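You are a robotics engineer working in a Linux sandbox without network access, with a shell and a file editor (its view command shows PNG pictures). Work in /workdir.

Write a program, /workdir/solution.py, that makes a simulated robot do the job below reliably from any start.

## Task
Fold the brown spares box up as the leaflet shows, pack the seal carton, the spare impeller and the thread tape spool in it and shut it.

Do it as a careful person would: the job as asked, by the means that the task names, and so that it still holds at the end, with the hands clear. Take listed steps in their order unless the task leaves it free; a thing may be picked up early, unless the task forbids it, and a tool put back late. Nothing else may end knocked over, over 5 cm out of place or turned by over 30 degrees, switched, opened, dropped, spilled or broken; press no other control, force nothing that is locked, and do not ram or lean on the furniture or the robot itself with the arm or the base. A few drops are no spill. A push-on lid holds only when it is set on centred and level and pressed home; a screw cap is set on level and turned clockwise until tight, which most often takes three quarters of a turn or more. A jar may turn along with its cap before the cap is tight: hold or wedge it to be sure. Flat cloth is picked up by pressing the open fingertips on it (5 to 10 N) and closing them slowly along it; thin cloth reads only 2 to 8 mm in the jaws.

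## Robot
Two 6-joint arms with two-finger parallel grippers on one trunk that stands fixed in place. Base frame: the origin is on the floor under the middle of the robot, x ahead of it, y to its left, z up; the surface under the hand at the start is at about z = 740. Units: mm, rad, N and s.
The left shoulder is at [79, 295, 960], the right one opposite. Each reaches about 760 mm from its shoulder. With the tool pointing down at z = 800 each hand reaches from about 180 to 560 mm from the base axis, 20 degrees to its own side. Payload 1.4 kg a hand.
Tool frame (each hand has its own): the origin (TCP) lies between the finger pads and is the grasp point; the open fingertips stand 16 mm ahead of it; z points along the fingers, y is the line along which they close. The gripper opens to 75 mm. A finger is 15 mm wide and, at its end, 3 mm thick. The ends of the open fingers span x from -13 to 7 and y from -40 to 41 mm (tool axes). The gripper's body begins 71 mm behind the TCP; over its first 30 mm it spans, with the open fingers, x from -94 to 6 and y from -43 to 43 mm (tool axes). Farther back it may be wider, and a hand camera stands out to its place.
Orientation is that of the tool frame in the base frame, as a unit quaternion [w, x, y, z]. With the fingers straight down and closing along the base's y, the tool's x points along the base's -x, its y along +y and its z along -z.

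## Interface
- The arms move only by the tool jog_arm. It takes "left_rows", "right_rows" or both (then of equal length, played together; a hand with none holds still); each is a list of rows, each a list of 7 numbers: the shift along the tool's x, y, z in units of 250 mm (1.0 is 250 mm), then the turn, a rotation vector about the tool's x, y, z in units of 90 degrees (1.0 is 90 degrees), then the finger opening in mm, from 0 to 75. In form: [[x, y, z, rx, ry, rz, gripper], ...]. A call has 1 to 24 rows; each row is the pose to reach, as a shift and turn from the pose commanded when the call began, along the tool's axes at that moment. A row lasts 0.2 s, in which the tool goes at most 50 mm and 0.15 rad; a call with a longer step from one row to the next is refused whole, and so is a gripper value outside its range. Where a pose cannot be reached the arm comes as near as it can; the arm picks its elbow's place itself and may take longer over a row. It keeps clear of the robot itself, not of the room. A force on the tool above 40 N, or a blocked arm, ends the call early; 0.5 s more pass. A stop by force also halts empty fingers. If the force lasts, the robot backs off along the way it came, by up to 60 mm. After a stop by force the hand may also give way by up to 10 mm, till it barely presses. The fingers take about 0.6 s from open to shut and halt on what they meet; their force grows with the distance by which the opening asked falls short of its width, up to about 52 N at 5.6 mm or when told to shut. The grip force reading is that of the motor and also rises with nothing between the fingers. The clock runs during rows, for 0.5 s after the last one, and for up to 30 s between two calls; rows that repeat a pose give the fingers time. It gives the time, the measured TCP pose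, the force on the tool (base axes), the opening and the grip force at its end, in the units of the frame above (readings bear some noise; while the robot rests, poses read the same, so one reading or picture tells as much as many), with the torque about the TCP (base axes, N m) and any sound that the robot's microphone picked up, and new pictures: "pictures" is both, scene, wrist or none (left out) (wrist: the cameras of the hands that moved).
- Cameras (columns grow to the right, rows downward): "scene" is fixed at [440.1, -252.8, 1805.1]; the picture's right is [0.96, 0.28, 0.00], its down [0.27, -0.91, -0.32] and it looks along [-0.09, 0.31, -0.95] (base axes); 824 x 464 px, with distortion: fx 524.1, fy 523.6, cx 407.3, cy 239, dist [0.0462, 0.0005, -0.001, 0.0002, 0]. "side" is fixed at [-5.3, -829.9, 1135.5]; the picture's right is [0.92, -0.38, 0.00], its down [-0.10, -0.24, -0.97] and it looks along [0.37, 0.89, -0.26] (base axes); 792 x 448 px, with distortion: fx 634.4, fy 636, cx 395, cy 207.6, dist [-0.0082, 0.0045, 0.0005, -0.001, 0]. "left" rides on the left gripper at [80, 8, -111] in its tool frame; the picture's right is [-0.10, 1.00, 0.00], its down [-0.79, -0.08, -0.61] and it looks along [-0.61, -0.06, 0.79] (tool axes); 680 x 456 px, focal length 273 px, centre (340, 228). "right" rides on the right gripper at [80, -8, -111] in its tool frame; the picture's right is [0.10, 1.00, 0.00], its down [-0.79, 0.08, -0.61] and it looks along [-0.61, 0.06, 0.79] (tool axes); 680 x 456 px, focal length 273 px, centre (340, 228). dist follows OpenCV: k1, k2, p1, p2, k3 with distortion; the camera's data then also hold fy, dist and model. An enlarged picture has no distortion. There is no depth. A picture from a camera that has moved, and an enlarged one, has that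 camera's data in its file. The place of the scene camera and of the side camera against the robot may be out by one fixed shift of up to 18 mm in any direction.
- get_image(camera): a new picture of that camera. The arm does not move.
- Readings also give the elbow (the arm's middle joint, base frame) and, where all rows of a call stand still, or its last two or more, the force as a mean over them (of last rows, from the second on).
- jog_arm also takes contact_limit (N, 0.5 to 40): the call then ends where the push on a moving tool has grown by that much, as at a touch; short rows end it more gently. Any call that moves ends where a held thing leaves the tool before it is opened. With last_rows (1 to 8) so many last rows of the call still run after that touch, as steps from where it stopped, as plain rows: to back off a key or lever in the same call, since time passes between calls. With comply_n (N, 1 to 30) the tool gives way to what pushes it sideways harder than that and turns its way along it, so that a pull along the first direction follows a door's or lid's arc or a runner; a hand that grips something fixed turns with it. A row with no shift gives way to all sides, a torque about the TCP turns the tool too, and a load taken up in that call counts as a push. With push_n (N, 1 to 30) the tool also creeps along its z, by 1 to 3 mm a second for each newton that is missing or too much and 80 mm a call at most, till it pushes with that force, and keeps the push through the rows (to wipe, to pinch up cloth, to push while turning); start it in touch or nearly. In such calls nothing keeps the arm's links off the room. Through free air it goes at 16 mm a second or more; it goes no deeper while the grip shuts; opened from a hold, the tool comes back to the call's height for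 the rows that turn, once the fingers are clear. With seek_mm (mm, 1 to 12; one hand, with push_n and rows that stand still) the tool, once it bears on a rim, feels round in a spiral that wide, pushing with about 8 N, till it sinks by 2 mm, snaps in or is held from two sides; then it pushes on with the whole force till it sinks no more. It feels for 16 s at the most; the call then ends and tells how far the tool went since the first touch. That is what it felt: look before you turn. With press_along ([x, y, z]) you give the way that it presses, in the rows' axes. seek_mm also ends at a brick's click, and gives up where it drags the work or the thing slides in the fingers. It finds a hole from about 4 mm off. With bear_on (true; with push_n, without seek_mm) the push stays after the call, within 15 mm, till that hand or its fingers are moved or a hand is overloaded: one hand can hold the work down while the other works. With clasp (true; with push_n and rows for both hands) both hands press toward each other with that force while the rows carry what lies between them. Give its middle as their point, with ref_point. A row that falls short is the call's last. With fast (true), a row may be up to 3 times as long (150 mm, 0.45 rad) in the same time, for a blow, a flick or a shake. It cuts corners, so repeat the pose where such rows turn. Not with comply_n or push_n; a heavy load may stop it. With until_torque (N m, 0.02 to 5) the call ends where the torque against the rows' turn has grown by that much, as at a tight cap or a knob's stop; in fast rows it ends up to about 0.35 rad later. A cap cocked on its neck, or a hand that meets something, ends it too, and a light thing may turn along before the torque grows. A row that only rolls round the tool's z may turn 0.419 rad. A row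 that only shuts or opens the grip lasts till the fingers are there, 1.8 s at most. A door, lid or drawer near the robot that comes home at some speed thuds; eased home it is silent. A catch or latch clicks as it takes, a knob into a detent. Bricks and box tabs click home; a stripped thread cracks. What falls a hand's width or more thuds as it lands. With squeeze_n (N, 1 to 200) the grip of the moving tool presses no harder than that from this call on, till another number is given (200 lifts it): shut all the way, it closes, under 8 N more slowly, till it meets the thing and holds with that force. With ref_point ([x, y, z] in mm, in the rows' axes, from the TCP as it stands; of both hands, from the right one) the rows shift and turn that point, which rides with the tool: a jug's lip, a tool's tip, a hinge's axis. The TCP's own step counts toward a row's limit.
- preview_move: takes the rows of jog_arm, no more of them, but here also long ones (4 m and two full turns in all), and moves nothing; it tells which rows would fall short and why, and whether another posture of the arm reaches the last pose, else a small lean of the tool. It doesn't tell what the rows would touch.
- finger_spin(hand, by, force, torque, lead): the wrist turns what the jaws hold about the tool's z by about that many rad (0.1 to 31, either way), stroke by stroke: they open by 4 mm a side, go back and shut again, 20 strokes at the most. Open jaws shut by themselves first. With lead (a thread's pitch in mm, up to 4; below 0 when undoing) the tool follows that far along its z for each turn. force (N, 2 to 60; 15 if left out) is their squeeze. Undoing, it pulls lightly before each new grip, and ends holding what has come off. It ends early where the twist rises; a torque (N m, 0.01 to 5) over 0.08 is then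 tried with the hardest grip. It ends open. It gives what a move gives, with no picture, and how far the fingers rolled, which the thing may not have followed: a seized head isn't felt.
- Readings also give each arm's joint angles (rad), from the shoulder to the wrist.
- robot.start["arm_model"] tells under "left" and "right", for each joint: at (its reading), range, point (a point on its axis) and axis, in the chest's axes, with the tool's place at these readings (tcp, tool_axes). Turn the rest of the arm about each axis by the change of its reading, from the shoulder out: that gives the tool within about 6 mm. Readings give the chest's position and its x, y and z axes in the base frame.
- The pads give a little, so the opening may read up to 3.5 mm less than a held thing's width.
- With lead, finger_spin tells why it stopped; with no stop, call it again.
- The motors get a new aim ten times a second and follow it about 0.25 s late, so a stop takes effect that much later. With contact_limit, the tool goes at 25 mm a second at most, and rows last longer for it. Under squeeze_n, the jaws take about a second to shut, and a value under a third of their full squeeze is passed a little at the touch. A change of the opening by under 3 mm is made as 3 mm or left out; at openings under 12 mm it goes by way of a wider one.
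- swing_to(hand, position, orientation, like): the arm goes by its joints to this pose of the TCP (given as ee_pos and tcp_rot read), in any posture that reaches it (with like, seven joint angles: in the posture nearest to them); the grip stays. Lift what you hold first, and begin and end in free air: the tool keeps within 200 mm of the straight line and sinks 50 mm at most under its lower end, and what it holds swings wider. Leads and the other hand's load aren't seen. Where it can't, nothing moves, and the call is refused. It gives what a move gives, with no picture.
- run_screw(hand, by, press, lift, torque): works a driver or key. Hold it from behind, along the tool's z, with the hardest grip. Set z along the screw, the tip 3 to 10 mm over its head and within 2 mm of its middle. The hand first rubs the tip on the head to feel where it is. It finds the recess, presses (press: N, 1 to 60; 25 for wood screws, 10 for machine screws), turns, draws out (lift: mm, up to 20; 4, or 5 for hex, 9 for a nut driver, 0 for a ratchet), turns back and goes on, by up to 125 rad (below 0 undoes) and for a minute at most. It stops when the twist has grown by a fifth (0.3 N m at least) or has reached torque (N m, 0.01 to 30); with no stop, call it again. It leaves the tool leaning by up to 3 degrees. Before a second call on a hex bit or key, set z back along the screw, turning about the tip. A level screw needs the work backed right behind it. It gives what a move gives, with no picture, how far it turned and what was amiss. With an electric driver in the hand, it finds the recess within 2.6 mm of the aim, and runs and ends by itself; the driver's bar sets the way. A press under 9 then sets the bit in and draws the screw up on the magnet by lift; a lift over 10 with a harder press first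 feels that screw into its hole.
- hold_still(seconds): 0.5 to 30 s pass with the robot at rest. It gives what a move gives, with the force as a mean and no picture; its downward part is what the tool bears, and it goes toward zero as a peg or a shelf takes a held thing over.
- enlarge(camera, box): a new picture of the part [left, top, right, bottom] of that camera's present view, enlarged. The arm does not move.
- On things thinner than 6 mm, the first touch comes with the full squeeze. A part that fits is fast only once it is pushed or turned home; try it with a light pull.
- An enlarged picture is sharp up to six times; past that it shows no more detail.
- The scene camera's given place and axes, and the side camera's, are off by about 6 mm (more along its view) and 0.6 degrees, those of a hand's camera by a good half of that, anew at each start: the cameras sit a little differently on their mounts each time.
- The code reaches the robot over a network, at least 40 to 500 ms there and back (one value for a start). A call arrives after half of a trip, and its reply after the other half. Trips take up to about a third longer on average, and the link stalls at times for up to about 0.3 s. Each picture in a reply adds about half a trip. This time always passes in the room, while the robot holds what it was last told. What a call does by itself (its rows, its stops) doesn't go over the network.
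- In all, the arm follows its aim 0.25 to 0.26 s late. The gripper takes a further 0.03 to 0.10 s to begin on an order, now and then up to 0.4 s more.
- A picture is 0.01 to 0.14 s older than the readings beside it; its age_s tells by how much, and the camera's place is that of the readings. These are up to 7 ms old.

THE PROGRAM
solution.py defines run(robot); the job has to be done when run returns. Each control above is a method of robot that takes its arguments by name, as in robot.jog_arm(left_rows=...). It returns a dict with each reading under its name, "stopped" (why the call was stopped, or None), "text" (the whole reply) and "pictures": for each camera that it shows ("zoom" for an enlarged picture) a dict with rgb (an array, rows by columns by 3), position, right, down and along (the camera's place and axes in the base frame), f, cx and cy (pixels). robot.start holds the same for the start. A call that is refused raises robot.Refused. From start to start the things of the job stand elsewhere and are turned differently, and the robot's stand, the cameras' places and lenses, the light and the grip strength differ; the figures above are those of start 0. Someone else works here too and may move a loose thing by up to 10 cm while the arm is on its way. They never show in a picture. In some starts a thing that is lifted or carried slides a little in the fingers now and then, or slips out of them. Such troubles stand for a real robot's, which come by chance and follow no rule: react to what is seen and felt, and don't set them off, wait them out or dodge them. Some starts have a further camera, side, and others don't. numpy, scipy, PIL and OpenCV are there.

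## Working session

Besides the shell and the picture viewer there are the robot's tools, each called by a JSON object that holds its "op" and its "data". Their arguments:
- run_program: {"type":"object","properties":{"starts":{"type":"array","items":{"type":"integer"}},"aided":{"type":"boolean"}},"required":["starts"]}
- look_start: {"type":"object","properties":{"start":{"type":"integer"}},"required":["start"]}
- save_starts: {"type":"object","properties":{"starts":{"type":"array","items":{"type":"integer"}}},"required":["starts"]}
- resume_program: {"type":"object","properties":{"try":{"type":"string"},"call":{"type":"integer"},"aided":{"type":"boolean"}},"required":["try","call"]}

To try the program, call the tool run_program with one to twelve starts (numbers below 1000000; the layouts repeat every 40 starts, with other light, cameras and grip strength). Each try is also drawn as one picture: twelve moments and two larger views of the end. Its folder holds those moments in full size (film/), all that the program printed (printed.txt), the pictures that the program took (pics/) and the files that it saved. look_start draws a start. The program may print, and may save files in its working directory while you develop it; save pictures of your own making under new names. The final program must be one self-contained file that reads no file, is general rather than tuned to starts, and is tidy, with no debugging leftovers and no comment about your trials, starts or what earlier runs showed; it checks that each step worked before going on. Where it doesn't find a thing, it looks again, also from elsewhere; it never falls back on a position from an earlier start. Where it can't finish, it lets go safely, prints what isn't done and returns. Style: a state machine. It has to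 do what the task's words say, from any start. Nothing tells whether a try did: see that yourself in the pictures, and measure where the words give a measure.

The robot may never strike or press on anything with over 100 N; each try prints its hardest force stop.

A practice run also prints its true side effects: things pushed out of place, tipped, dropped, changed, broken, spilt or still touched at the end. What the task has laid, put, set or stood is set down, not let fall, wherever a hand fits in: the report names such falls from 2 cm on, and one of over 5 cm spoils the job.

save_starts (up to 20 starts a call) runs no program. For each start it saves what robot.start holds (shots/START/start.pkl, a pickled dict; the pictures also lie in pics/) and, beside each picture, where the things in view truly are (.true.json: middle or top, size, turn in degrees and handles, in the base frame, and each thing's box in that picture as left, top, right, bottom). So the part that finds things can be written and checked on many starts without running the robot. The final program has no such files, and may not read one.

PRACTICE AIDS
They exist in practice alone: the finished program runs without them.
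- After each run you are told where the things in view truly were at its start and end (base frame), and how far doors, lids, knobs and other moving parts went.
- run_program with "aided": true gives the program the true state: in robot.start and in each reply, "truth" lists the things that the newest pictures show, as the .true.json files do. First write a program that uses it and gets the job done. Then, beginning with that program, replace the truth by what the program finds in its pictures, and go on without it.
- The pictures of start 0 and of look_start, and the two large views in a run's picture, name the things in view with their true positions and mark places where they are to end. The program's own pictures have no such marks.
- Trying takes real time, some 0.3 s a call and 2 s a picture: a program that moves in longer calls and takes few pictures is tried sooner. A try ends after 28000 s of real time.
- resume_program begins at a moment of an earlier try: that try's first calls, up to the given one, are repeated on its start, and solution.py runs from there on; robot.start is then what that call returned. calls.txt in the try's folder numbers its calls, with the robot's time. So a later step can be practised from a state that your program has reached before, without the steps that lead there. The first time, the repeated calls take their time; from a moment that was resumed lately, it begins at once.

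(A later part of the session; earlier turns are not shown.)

View /workdir/runs/110_start208/film.png

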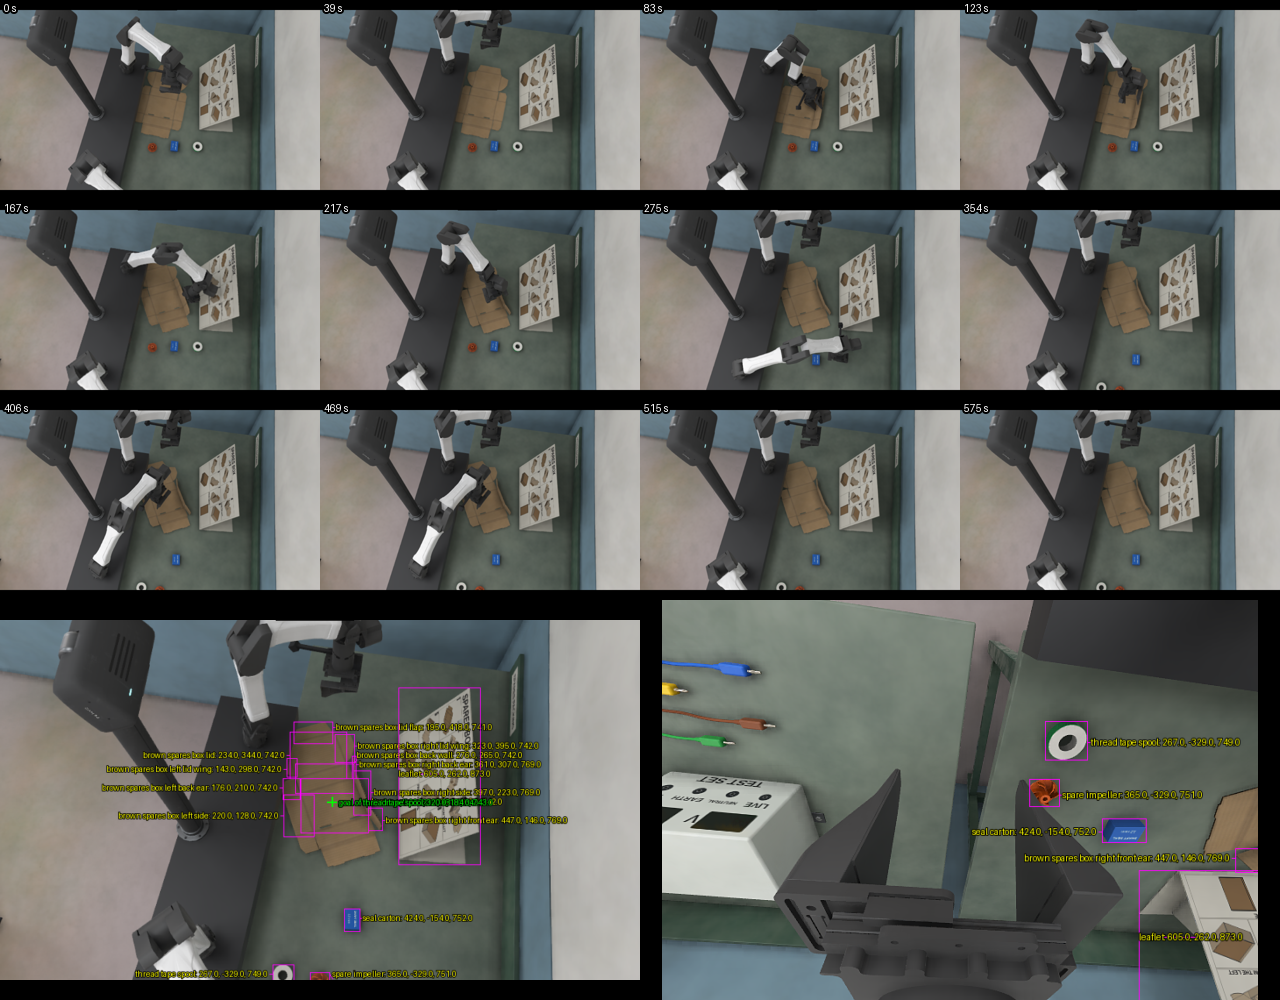

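```bash
cd /workdir && ls -la *.py | head -80 && wc -l core.py sv.py job.py build.py
```

```text
-rw-r--r-- 1 agent agent    477 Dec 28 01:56 bel.py
-rw-r--r-- 1 agent agent   2930 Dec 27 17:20 boxm.py
-rw-r--r-- 1 agent agent   1719 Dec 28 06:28 build.py
-rw-r--r-- 1 agent agent   1009 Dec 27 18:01 cal1.py
-rw-r--r-- 1 agent agent   2077 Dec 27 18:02 cal2.py
-rw-r--r-- 1 agent agent   1397 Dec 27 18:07 cal3.py
-rw-r--r-- 1 agent agent 127886 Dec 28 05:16 cand_100.py
-rw-r--r-- 1 agent agent 132106 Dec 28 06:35 cand_103.py
-rw-r--r-- 1 agent agent  45962 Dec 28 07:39 core.py
-rw-r--r-- 1 agent agent  41941 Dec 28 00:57 core_12.py
-rw-r--r-- 1 agent agent  42067 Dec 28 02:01 core_13.py
-rw-r--r-- 1 agent agent  42686 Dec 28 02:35 core_14.py
-rw-r--r-- 1 agent agent  44998 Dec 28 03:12 core_15.py
-rw-r--r-- 1 agent agent  45218 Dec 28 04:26 core_16.py
-rw-r--r-- 1 agent agent  45881 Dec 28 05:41 core_17.py
-rw-r--r-- 1 agent agent  45881 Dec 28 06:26 core_18.py
-rw-r--r-- 1 agent agent  45916 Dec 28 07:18 core_19.py
-rw-r--r-- 1 agent agent  39879 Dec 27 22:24 core_v1.py
-rw-r--r-- 1 agent agent  41585 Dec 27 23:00 core_v2.py
-rw-r--r-- 1 agent agent    925 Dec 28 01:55 crop.py
-rw-r--r-- 1 agent agent   5562 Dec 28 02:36 dev.py
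-rw-r--r-- 1 agent agent   4158 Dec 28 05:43 dry.py
-rw-r--r-- 1 agent agent    976 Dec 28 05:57 e1.py
-rw-r--r-- 1 agent agent   7929 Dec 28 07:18 e19.py
-rw-r--r-- 1 agent agent   2073 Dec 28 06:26 e2.py
-rw-r--r-- 1 agent agent   1191 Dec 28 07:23 e20.py
-rw-r--r-- 1 agent agent   5216 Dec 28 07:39 e21.py
-rw-r--r-- 1 agent agent    649 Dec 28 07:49 e22.py
-rw-r--r-- 1 agent agent   1062 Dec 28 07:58 e23.py
-rw-r--r-- 1 agent agent   6491 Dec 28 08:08 e24.py
-rw-r--r-- 1 agent agent    998 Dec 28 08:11 e25.py
-rw-r--r-- 1 agent agent   1794 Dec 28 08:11 e26.py
-rw-r--r-- 1 agent agent  11225 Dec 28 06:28 e3.py
-rw-r--r-- 1 agent agent   1269 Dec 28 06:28 e4.py
-rw-r--r-- 1 agent agent    570 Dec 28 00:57 ed.py
-rw-r--r-- 1 agent agent    662 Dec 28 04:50 ends.py
-rw-r--r-- 1 agent agent    795 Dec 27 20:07 exp_ears.py
-rw-r--r-- 1 agent agent   1895 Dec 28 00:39 exp_pinch.py
-rw-r--r-- 1 agent agent 125775 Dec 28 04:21 fallback_095.py
-rw-r--r-- 1 agent agent 132106 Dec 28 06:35 final.py
-rw-r--r-- 1 agent agent 130606 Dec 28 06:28 final_old.py
-rw-r--r-- 1 agent agent   9920 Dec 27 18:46 fold.py
-rw-r--r-- 1 agent agent    959 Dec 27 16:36 fr.py
-rw-r--r-- 1 agent agent   1162 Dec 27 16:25 geo.py
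-rw-r--r-- 1 agent agent   1129 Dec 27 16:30 gp.py
-rw-r--r-- 1 agent agent   2930 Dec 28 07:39 jd.py
-rw-r--r-- 1 agent agent  77247 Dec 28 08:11 job.py
-rw-r--r-- 1 agent agent  61387 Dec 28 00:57 job_12.py
-rw-r--r-- 1 agent agent  64138 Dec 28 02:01 job_13.py
-rw-r--r-- 1 agent agent  65749 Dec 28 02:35 job_14.py
-rw-r--r-- 1 agent agent  65949 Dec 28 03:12 job_15.py
-rw-r--r-- 1 agent agent  68099 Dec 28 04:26 job_16.py
-rw-r--r-- 1 agent agent  69072 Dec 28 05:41 job_17.py
-rw-r--r-- 1 agent agent  71471 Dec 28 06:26 job_18.py
-rw-r--r-- 1 agent agent  71867 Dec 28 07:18 job_19.py
-rw-r--r-- 1 agent agent  75547 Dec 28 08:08 job_20.py
-rw-r--r-- 1 agent agent  38864 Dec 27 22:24 job_v1.py
-rw-r--r-- 1 agent agent  57393 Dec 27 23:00 job_v2.py
-rw-r--r-- 1 agent agent  59814 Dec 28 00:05 job_v3.py
-rw-r--r-- 1 agent agent   1837 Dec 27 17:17 kin.py
-rw-r--r-- 1 agent agent    613 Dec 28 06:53 last.py
-rw-r--r-- 1 agent agent    856 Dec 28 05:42 leaf.py
-rw-r--r-- 1 agent agent   5972 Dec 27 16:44 lib0.py
-rw-r--r-- 1 agent agent   3241 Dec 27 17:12 lib1.py
-rw-r--r-- 1 agent agent   2863 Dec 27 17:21 lib2.py
-rw-r--r-- 1 agent agent   1076 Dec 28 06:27 lint.py
-rw-r--r-- 1 agent agent    617 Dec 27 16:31 mont.py
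-rw-r--r-- 1 agent agent  10974 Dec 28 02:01 p1.py
-rw-r--r-- 1 agent agent    773 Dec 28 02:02 p2.py
-rw-r--r-- 1 agent agent    393 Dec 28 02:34 p3.py
-rw-r--r-- 1 agent agent   3835 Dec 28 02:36 p4.py
-rw-r--r-- 1 agent agent   1013 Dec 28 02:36 p5.py
-rw-r--r-- 1 agent agent   3219 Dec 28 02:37 p6.py
-rw-r--r-- 1 agent agent    473 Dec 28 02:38 p7.py
-rw-r--r-- 1 agent agent   1544 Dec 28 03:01 p8.py
-rw-r--r-- 1 agent agent    172 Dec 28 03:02 p9.py
-rw-r--r-- 1 agent agent    822 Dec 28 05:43 pst.py
-rw-r--r-- 1 agent agent   1343 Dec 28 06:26 pst2.py
-rw-r--r-- 1 agent agent    660 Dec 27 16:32 reach.py
-rw-r--r-- 1 agent agent   1312 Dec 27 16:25 rect.py
   885 core.py
   299 sv.py
  1520 job.py
    32 build.py
  2736 total
```

```bash
cd /workdir && cat sv.py
```

```text
from itertools import islice
from core import *

# ---------------------------------------------------------------- the bench, the leaflet and the parts

BENCH_SIZE = 620, 1192
LEAFLET = np.array([(x, 192 * t, 265 * t) for x in range(-210, 211, 14) for t in np.linspace(0, 1, 24)])


def bench_colour(view, belief):
    """Redness, blueness and brightness of the bench round the box."""
    ring = belief.box()[1] + [(r * np.cos(a), r * np.sin(a), 0) for r in (190, 240, 290) for a in np.arange(0, 6.28, .05)]
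    u, v = np.clip(view.pixels(ring, *belief.camera(view)), 0, np.array(view.red.shape[::-1]) - 1).astype(int).T
    colours = np.c_[view.red[v, u], view.blue[v, u], view.light[v, u]][(view.hidden[v, u] == 0) & (view.card[v, u] < 0)]
    greenest = np.argsort(colours[:, 0] + colours[:, 1])
    return np.median(colours[greenest[:len(greenest) // 2]], 0)


def find_bench(view, belief, colour):
    """The least and the greatest x and y of the bench's free top."""
    xs, ys = np.arange(40, 800, 4.), np.arange(-800, 960, 4.)
    ground = np.stack(np.meshgrid(xs, ys, BENCH, indexing='ij'), -1)[:, :, 0]
    alike = (np.hypot(view.red - colour[0], view.blue - colour[1]) < .065) & (abs(view.light - colour[2]) < .6)
    evidence = np.where((view.card > 0) | (view.hidden > 0) & (view.hidden != view.BY_SHELF), 0, 2. * alike - 1)
    evidence = map_coordinates(evidence, view.pixels(ground, *belief.camera(view)).transpose(2, 0, 1)[::-1], order=0)
    front = np.argmax(np.cumsum(evidence[xs < 450][::-1, abs(ys - 50) < 400].mean(1))[::-1])
    length, rim = BENCH_SIZE[1] // 4, -np.ones(10)
    fit = np.convolve(np.minimum(evidence[front + 8:front + 110].mean(0), .1), np.r_[2 * rim, np.ones(length), 2 * rim], 'valid')
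    corner = np.array([xs[front], ys[np.argmax(fit) + len(rim)]])
    return np.array([corner, corner + BENCH_SIZE])


def find_leaflet(view, belief, colour):
    """Points on the leaflet, which leans back from its foot."""
    evidence = np.clip((view.light - colour[2] + 3 * (view.red - colour[0]) - .27) / .1, -1, 1) * (view.card < 0)
    rim = [(x, 192 * t, 265 * t) for x in (-232, 232) for t in np.linspace(0, 1, 12)]
    rim += [(x, -20, 0) for x in range(-210, 211, 14)]
    place = view.match(evidence, LEAFLET[::7], rim, np.array([640, 150, -np.pi / 2]), (200, 360, rad(48)), (20, 5), *belief.camera(view))
    return LEAFLET @ turn(Z, place[2]).T + [*place[:2], BENCH]


def circle(radius, height):
    return [(radius * np.cos(a), radius * np.sin(a), height) for a in np.arange(20) * np.pi / 10]


class Part:
    """A thing to be packed. The jaws close along its y; its place is its x, y and yaw."""

    name, corners, slot, is_round = '', None, None, True

    def __init__(self):
        self.place, self.moved_aside = None, False
        self.spot = None        # its place in the box frame, once it is packed
        self.corners = np.array(self.corners, float)
        self.width, self.height = np.ptp(self.corners[:, 1:], axis=0)
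        footprint = fill(outline_of(self.corners)[:, :2], 6)
        self.body = np.vstack([np.insert(footprint, 2, z, axis=1) for z in np.linspace(0, self.height, 4)])

    def coloured(self, view):
        """Where a picture has this part's colours."""
        raise NotImplementedError

    def catch(self, outward):
        """How far out from its middle lies the edge of its top over which a fingertip can draw it back."""
        top = self.corners[self.corners[:, 2] == self.height]
        return (top @ turn(Z, self.place[2]).T @ outward).max()

    def points(self, place, shape=None):
        floor = BENCH + CARD * (self.spot is not None)
        return (self.body if shape is None else shape) @ turn(Z, place[2]).T + [*place[:2], floor]

    def outline(self, view, camera, place):
        return cv2.convexHull(view.pixels(self.points(place, self.corners), *camera).clip(-3e3, 3e3).astype('f4'))[:, 0]

    def share_shown(self, view, camera, mask):
        """How much of the part shows in its colours where it is expected."""
        outline = self.outline(view, camera, self.place).round().astype('i4')
        inside = cv2.fillConvexPoly(np.zeros_like(view.hidden), outline, 1) > 0
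        return (mask & inside).sum() / (inside.sum() + 50)

    def find(self, view, camera, bounds, mask, screened):
        """The part's place in a picture, or None."""
        against = np.where(screened, 0, np.where(view.card > 0, .3, 1)).astype('f4')
        patches = cv2.morphologyEx(mask.astype('u1'), cv2.MORPH_CLOSE, np.ones((3, 3)))
        _, labels, stats, middles = cv2.connectedComponentsWithStats(patches)
        best = .55, None
        for label in 1 + np.flatnonzero(stats[1:, 4] > 40):
            place = np.array([*view.on_plane(middles[label], BENCH + self.height / 2, *camera)[:2], 0])
            if (place[:2] > bounds[0] - 20).all() and (place[:2] < bounds[1] + 20).all():
                score, place = self.fit(view, camera, (mask & (labels == label)) - against, place)
                expected = self.place is not None and np.linalg.norm(place[:2] - self.place[:2]) < 25
                best = max(best, (score + .3 * (expected and score > .55), place), key=lambda entry: entry[0])
        return best[1]

    def fit(self, view, camera, evidence, place):
        """Lays the part's outline over a patch of its colour; gives how well they agree, and the place."""
        hull = self.outline(view, camera, place)
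        size = np.ptp(hull, axis=0).max()
        if not (.25 < (evidence > 0).sum() / (cv2.contourArea(hull) + 1) < 1.6 and size < 300):
            return 0, place
        scale, corner = 60 / size, hull.mean(0) - size
        patch = cv2.warpAffine(evidence, np.c_[scale * np.eye(2), -scale * corner], (120, 120))

        def inside(place):
            corners = np.round((self.outline(view, camera, place) - corner) * scale * 16).astype('i4')
            return cv2.fillConvexPoly(np.zeros((120, 120), 'u1'), corners, 1, shift=4) > 0

        def best_of(places):
            return max(places, key=lambda place: patch[inside(place)].sum())

        moves = np.eye(3)[:2] if self.is_round else np.diag([1, 1, .04])
        for step in (6, 4, 3, 2, 2, 1, 1, .5, .5):
            if step > 2 and not self.is_round:
                place = best_of([place + yaw * Z for yaw in rad(np.arange(-90, 90, 10))])
            for move in moves:
                place = best_of([place + k * step * move for k in (0, -1, 1, -2, 2)])
        covered = inside(place)
        hits, spilt = patch[covered].clip(0).sum(), patch[~covered].clip(0).sum()
        misses = -patch[covered].clip(None, 0).sum()
        return hits / (hits + misses + spilt + 1) * (hits > .4 * covered.sum()), place


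class Carton(Part):
    name, slot, is_round = 'seal carton', (-53, -12), False
    corners = list(product((-20, 20), (-27.5, 27.5), (0, 24)))

    def coloured(self, view):
        return (view.blue > .12) & (view.blue - view.red > .24)


class Impeller(Part):
    name, slot = 'spare impeller', (-5, 29)
    corners = circle(26, 0) + circle(25, 11) + circle(7, 22)

    def coloured(self, view):
        return view.red > .42


class Spool(Part):
    name, slot = 'thread tape spool', (44, -16)
    corners = circle(27, 0) + circle(27, 18)

    def catch(self, outward):
        return -10      # the near edge of its hole

    def coloured(self, view):
        around = cv2.morphologyEx(view.light, cv2.MORPH_OPEN, np.ones((21, 21) if view.camera == 'scene' else (71, 71)))
        bright = view.light > np.maximum(around + .33, np.median(view.light[view.hidden == 0]) + .27)
        return bright & (abs(view.red - view.blue) < .27) | (view.red < -.33) & (view.blue < -.17)


class Scout:
    """Finds the bench and what is on it."""

    def __init__(self, rig):
        self.rig, self.belief = rig, rig.belief
        self.bench, self.parts = None, [Impeller(), Carton(), Spool()]

    def survey(self):
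        for hand in HANDS:
            self.rig.park(hand)
        self.belief.forget()
        view = self.rig.overview()
        self.belief.x[Belief.BOX] = 440, 100, 0
        if not self.belief.find_box(view, (220, 360, np.pi), (20, 8, 3)):
            raise Trouble('the blank is not to be seen')
        self.map_bench(view)
        for hand in HANDS:      # the hands' cameras also tell how the scene camera is off
            any(self.belief.explain([glance]) > .8 for glance in self.box_views(hand))
            self.rig.park(hand)
        view = self.rig.overview()
        if not self.belief.see_box(view):
            raise Trouble('the cameras do not agree on where the blank is')
        self.map_bench(view)
        for part in self.parts:
            self.locate(part)

    def map_bench(self, view):
        colour = bench_colour(view, self.belief)
        leaflet = self.rig.obstacles['leaflet'] = find_leaflet(view, self.belief, colour)
        view.hide(leaflet[::3], *self.belief.camera(view), 20)
        self.bench = find_bench(view, self.belief, colour)
        self.bench[1, 1] = max(self.bench[1, 1] - 30, self.rig.REST['left'][0][1] + 85)
        walls = shell([*self.bench[0] - 20, BENCH], [*self.bench[1] + 10, BENCH + 360], 14)
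        self.rig.obstacles['walls'] = walls[(walls[:, :2] > self.bench[1] + 9).any(1)]
        self.spot_parts(view)

    def walls_in_front(self, view, camera):
        """Where a picture shows the outsides of the box's panels."""
        (R, t), walls = self.belief.box(), np.zeros_like(view.hidden)
        for name, (Rp, tp) in panel_poses(self.belief.angles()).items():
            if (camera[0] - t - R @ tp) @ R @ Rp[:, 2] < 0:
                corners = (np.insert(PANELS[name][3], 2, 0, axis=1) @ Rp.T + tp) @ R.T + t
                cv2.fillPoly(walls, [view.pixels(corners, *camera).clip(-3e3, 3e3).astype('i4')], 1)
        return walls > 0

    def masks(self, view, camera):
        """Where a picture has each part's colours, and where a part might be behind something."""
        view.hide(self.rig.obstacles['leaflet'], *camera, 20)
        masks = [part.coloured(view) & (view.hidden == 0) for part in self.parts]
        return masks, np.any([*masks, view.hidden > 0, self.walls_in_front(view, camera)], 0)

    def sight(self, part, view, higher):
        """A part's place as seen by a camera that is higher than believed, or None."""
        place, axes = self.belief.camera(view)
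        camera = place + higher * Z, axes
        masks, screened = self.masks(view, camera)
        return part.find(view, camera, self.bench, masks[self.parts.index(part)], screened)

    def spot_parts(self, view):
        """Notes the places of those parts that a picture shows, and gives these parts."""
        camera, (R, t), yaw, seen = self.belief.camera(view), self.belief.box(), self.belief.x[Belief.BOX][2], []
        masks, screened = self.masks(view, camera)
        for part, mask in zip(self.parts, masks):
            if part.spot is not None:
                part.place = np.array([*(R[:2, :2] @ part.spot[:2] + t[:2]), part.spot[2] + yaw])
                share = part.share_shown(view, camera, mask)
                if share > .12 and (share < .6 or view.camera not in HANDS):     # it is there, but does not show its exact place
                    seen.append(part)
                    continue
            place = part.find(view, camera, self.bench, mask, screened)
            if place is None:
                continue
            if part.place is not None and view.camera not in HANDS and part.share_shown(view, camera, view.hidden > 0) > .1:
                place = part.place.copy() if np.linalg.norm((place - part.place)[:2]) < 18 else place     # half hidden, but still there
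            if part.place is not None:      # of the yaws that look alike, the nearest
                place[2] = part.place[2] + (not part.is_round) * ((place[2] - part.place[2] + np.pi / 2) % np.pi - np.pi / 2)
            spot = np.array([*(place[:2] - t[:2]) @ R[:2, :2], place[2] - yaw])
            inside = self.belief.angles()['F'] > 80 and (abs(spot[:2]) < (80, 60)).all()
            if inside or part.spot is None:     # a packed part is sought outside only once it has been missed in the box
                self.put_down(part, place, spot if inside else None)
                seen.append(part)
        return seen

    def put_down(self, part, place, spot=None):
        """Notes where a part lies: on the bench, in the box, or, with no place, nowhere that is known."""
        part.place, part.spot = place, spot
        self.rig.obstacles.pop(part.name, None)
        if place is not None and spot is None:
            self.rig.obstacles[part.name] = part.points(place)

    def viewpoints(self, hand, target):
        """Takes a hand to one pose after the other from which its camera sees a point of the bench."""
        chain = self.rig.arms[hand].chain
        self.rig.park(other(hand))
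        for swerve, back, up in ((0, 60, 160), (40, 110, 150), (-40, 110, 150), (0, 220, 200), (0, 60, 230)):
            away = (chain.foot - target) * [1, 1, 0]
            back, away = max(back, np.linalg.norm(away) - 430), turn(Z, rad(swerve)) @ unit(away)
            tip, R = (target + back * away) * [1, 1, 0] + (BENCH + up) * Z, upright(away, np.clip((back - 130) / 8, 0, 20))
            q = self.rig.solve(hand, tip, R, .05)
            if q is not None and self.rig.clearance(hand, q, 75, self.rig.surroundings(hand)) > 30:
                with suppress(Trouble):
                    self.rig.travel(hand, tip, R, 75)
                    yield self.rig.glance(hand)

    def nearer_hand(self, point):
        return min(HANDS, key=lambda hand: np.linalg.norm(self.rig.arms[hand].chain.foot - point))

    def box_views(self, hand):
        R, t = self.belief.box()
        return self.viewpoints(hand, t + 30 * R[:, 1])

    def look_round(self, outcomes):
        """Finds the box and the angles of its creases anew, from above and from both sides."""
        bent = {name: angle for name, angle in self.belief.angles().items() if abs(angle) > 8 or any(name in known for known in outcomes)}
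        guesses, views = [{**bent, **outcome} for outcome in ({}, *outcomes)], [self.rig.overview()]
        self.belief.box_nudged()
        self.belief.explain(views, guesses)
        for hand in HANDS:
            views += islice(self.box_views(hand), 1)
        self.belief.box_nudged(2, 1)
        if self.belief.explain(views, guesses, 1) < .5:
            self.belief.doubt_calibration()
            raise Trouble('the box is not to be made out')

    def count_packed(self):
        """Looks into the open box; a part that is not to be seen there has to be searched for."""
        missing = set(self.parts) - set(self.spot_parts(self.rig.overview()))
        for hand in HANDS:
            views = self.viewpoints(hand, self.belief.box()[1])
            while missing and (view := next(views, None)):
                missing -= set(self.spot_parts(view))
        for part in missing:
            self.put_down(part, None)

    def locate(self, part):
        """Searches the bench and the box for a part whose place is not known."""
        if part.place is not None:
            return
        for hand in HANDS:
            self.rig.park(hand)
        if part in self.spot_parts(self.rig.overview()):
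            return
        targets = [self.belief.box()[1]]
        targets += [np.array([*self.bench[0] + (x, y), BENCH]) for y in (160, 420, 700, 980) for x in (130, 380)]
        for count, target in product((1, 3), targets):
            if any(part in self.spot_parts(view) for view in islice(self.viewpoints(self.nearer_hand(target), target), count)):
                return
        raise Trouble(f'the {part.name} is not to be seen')
```

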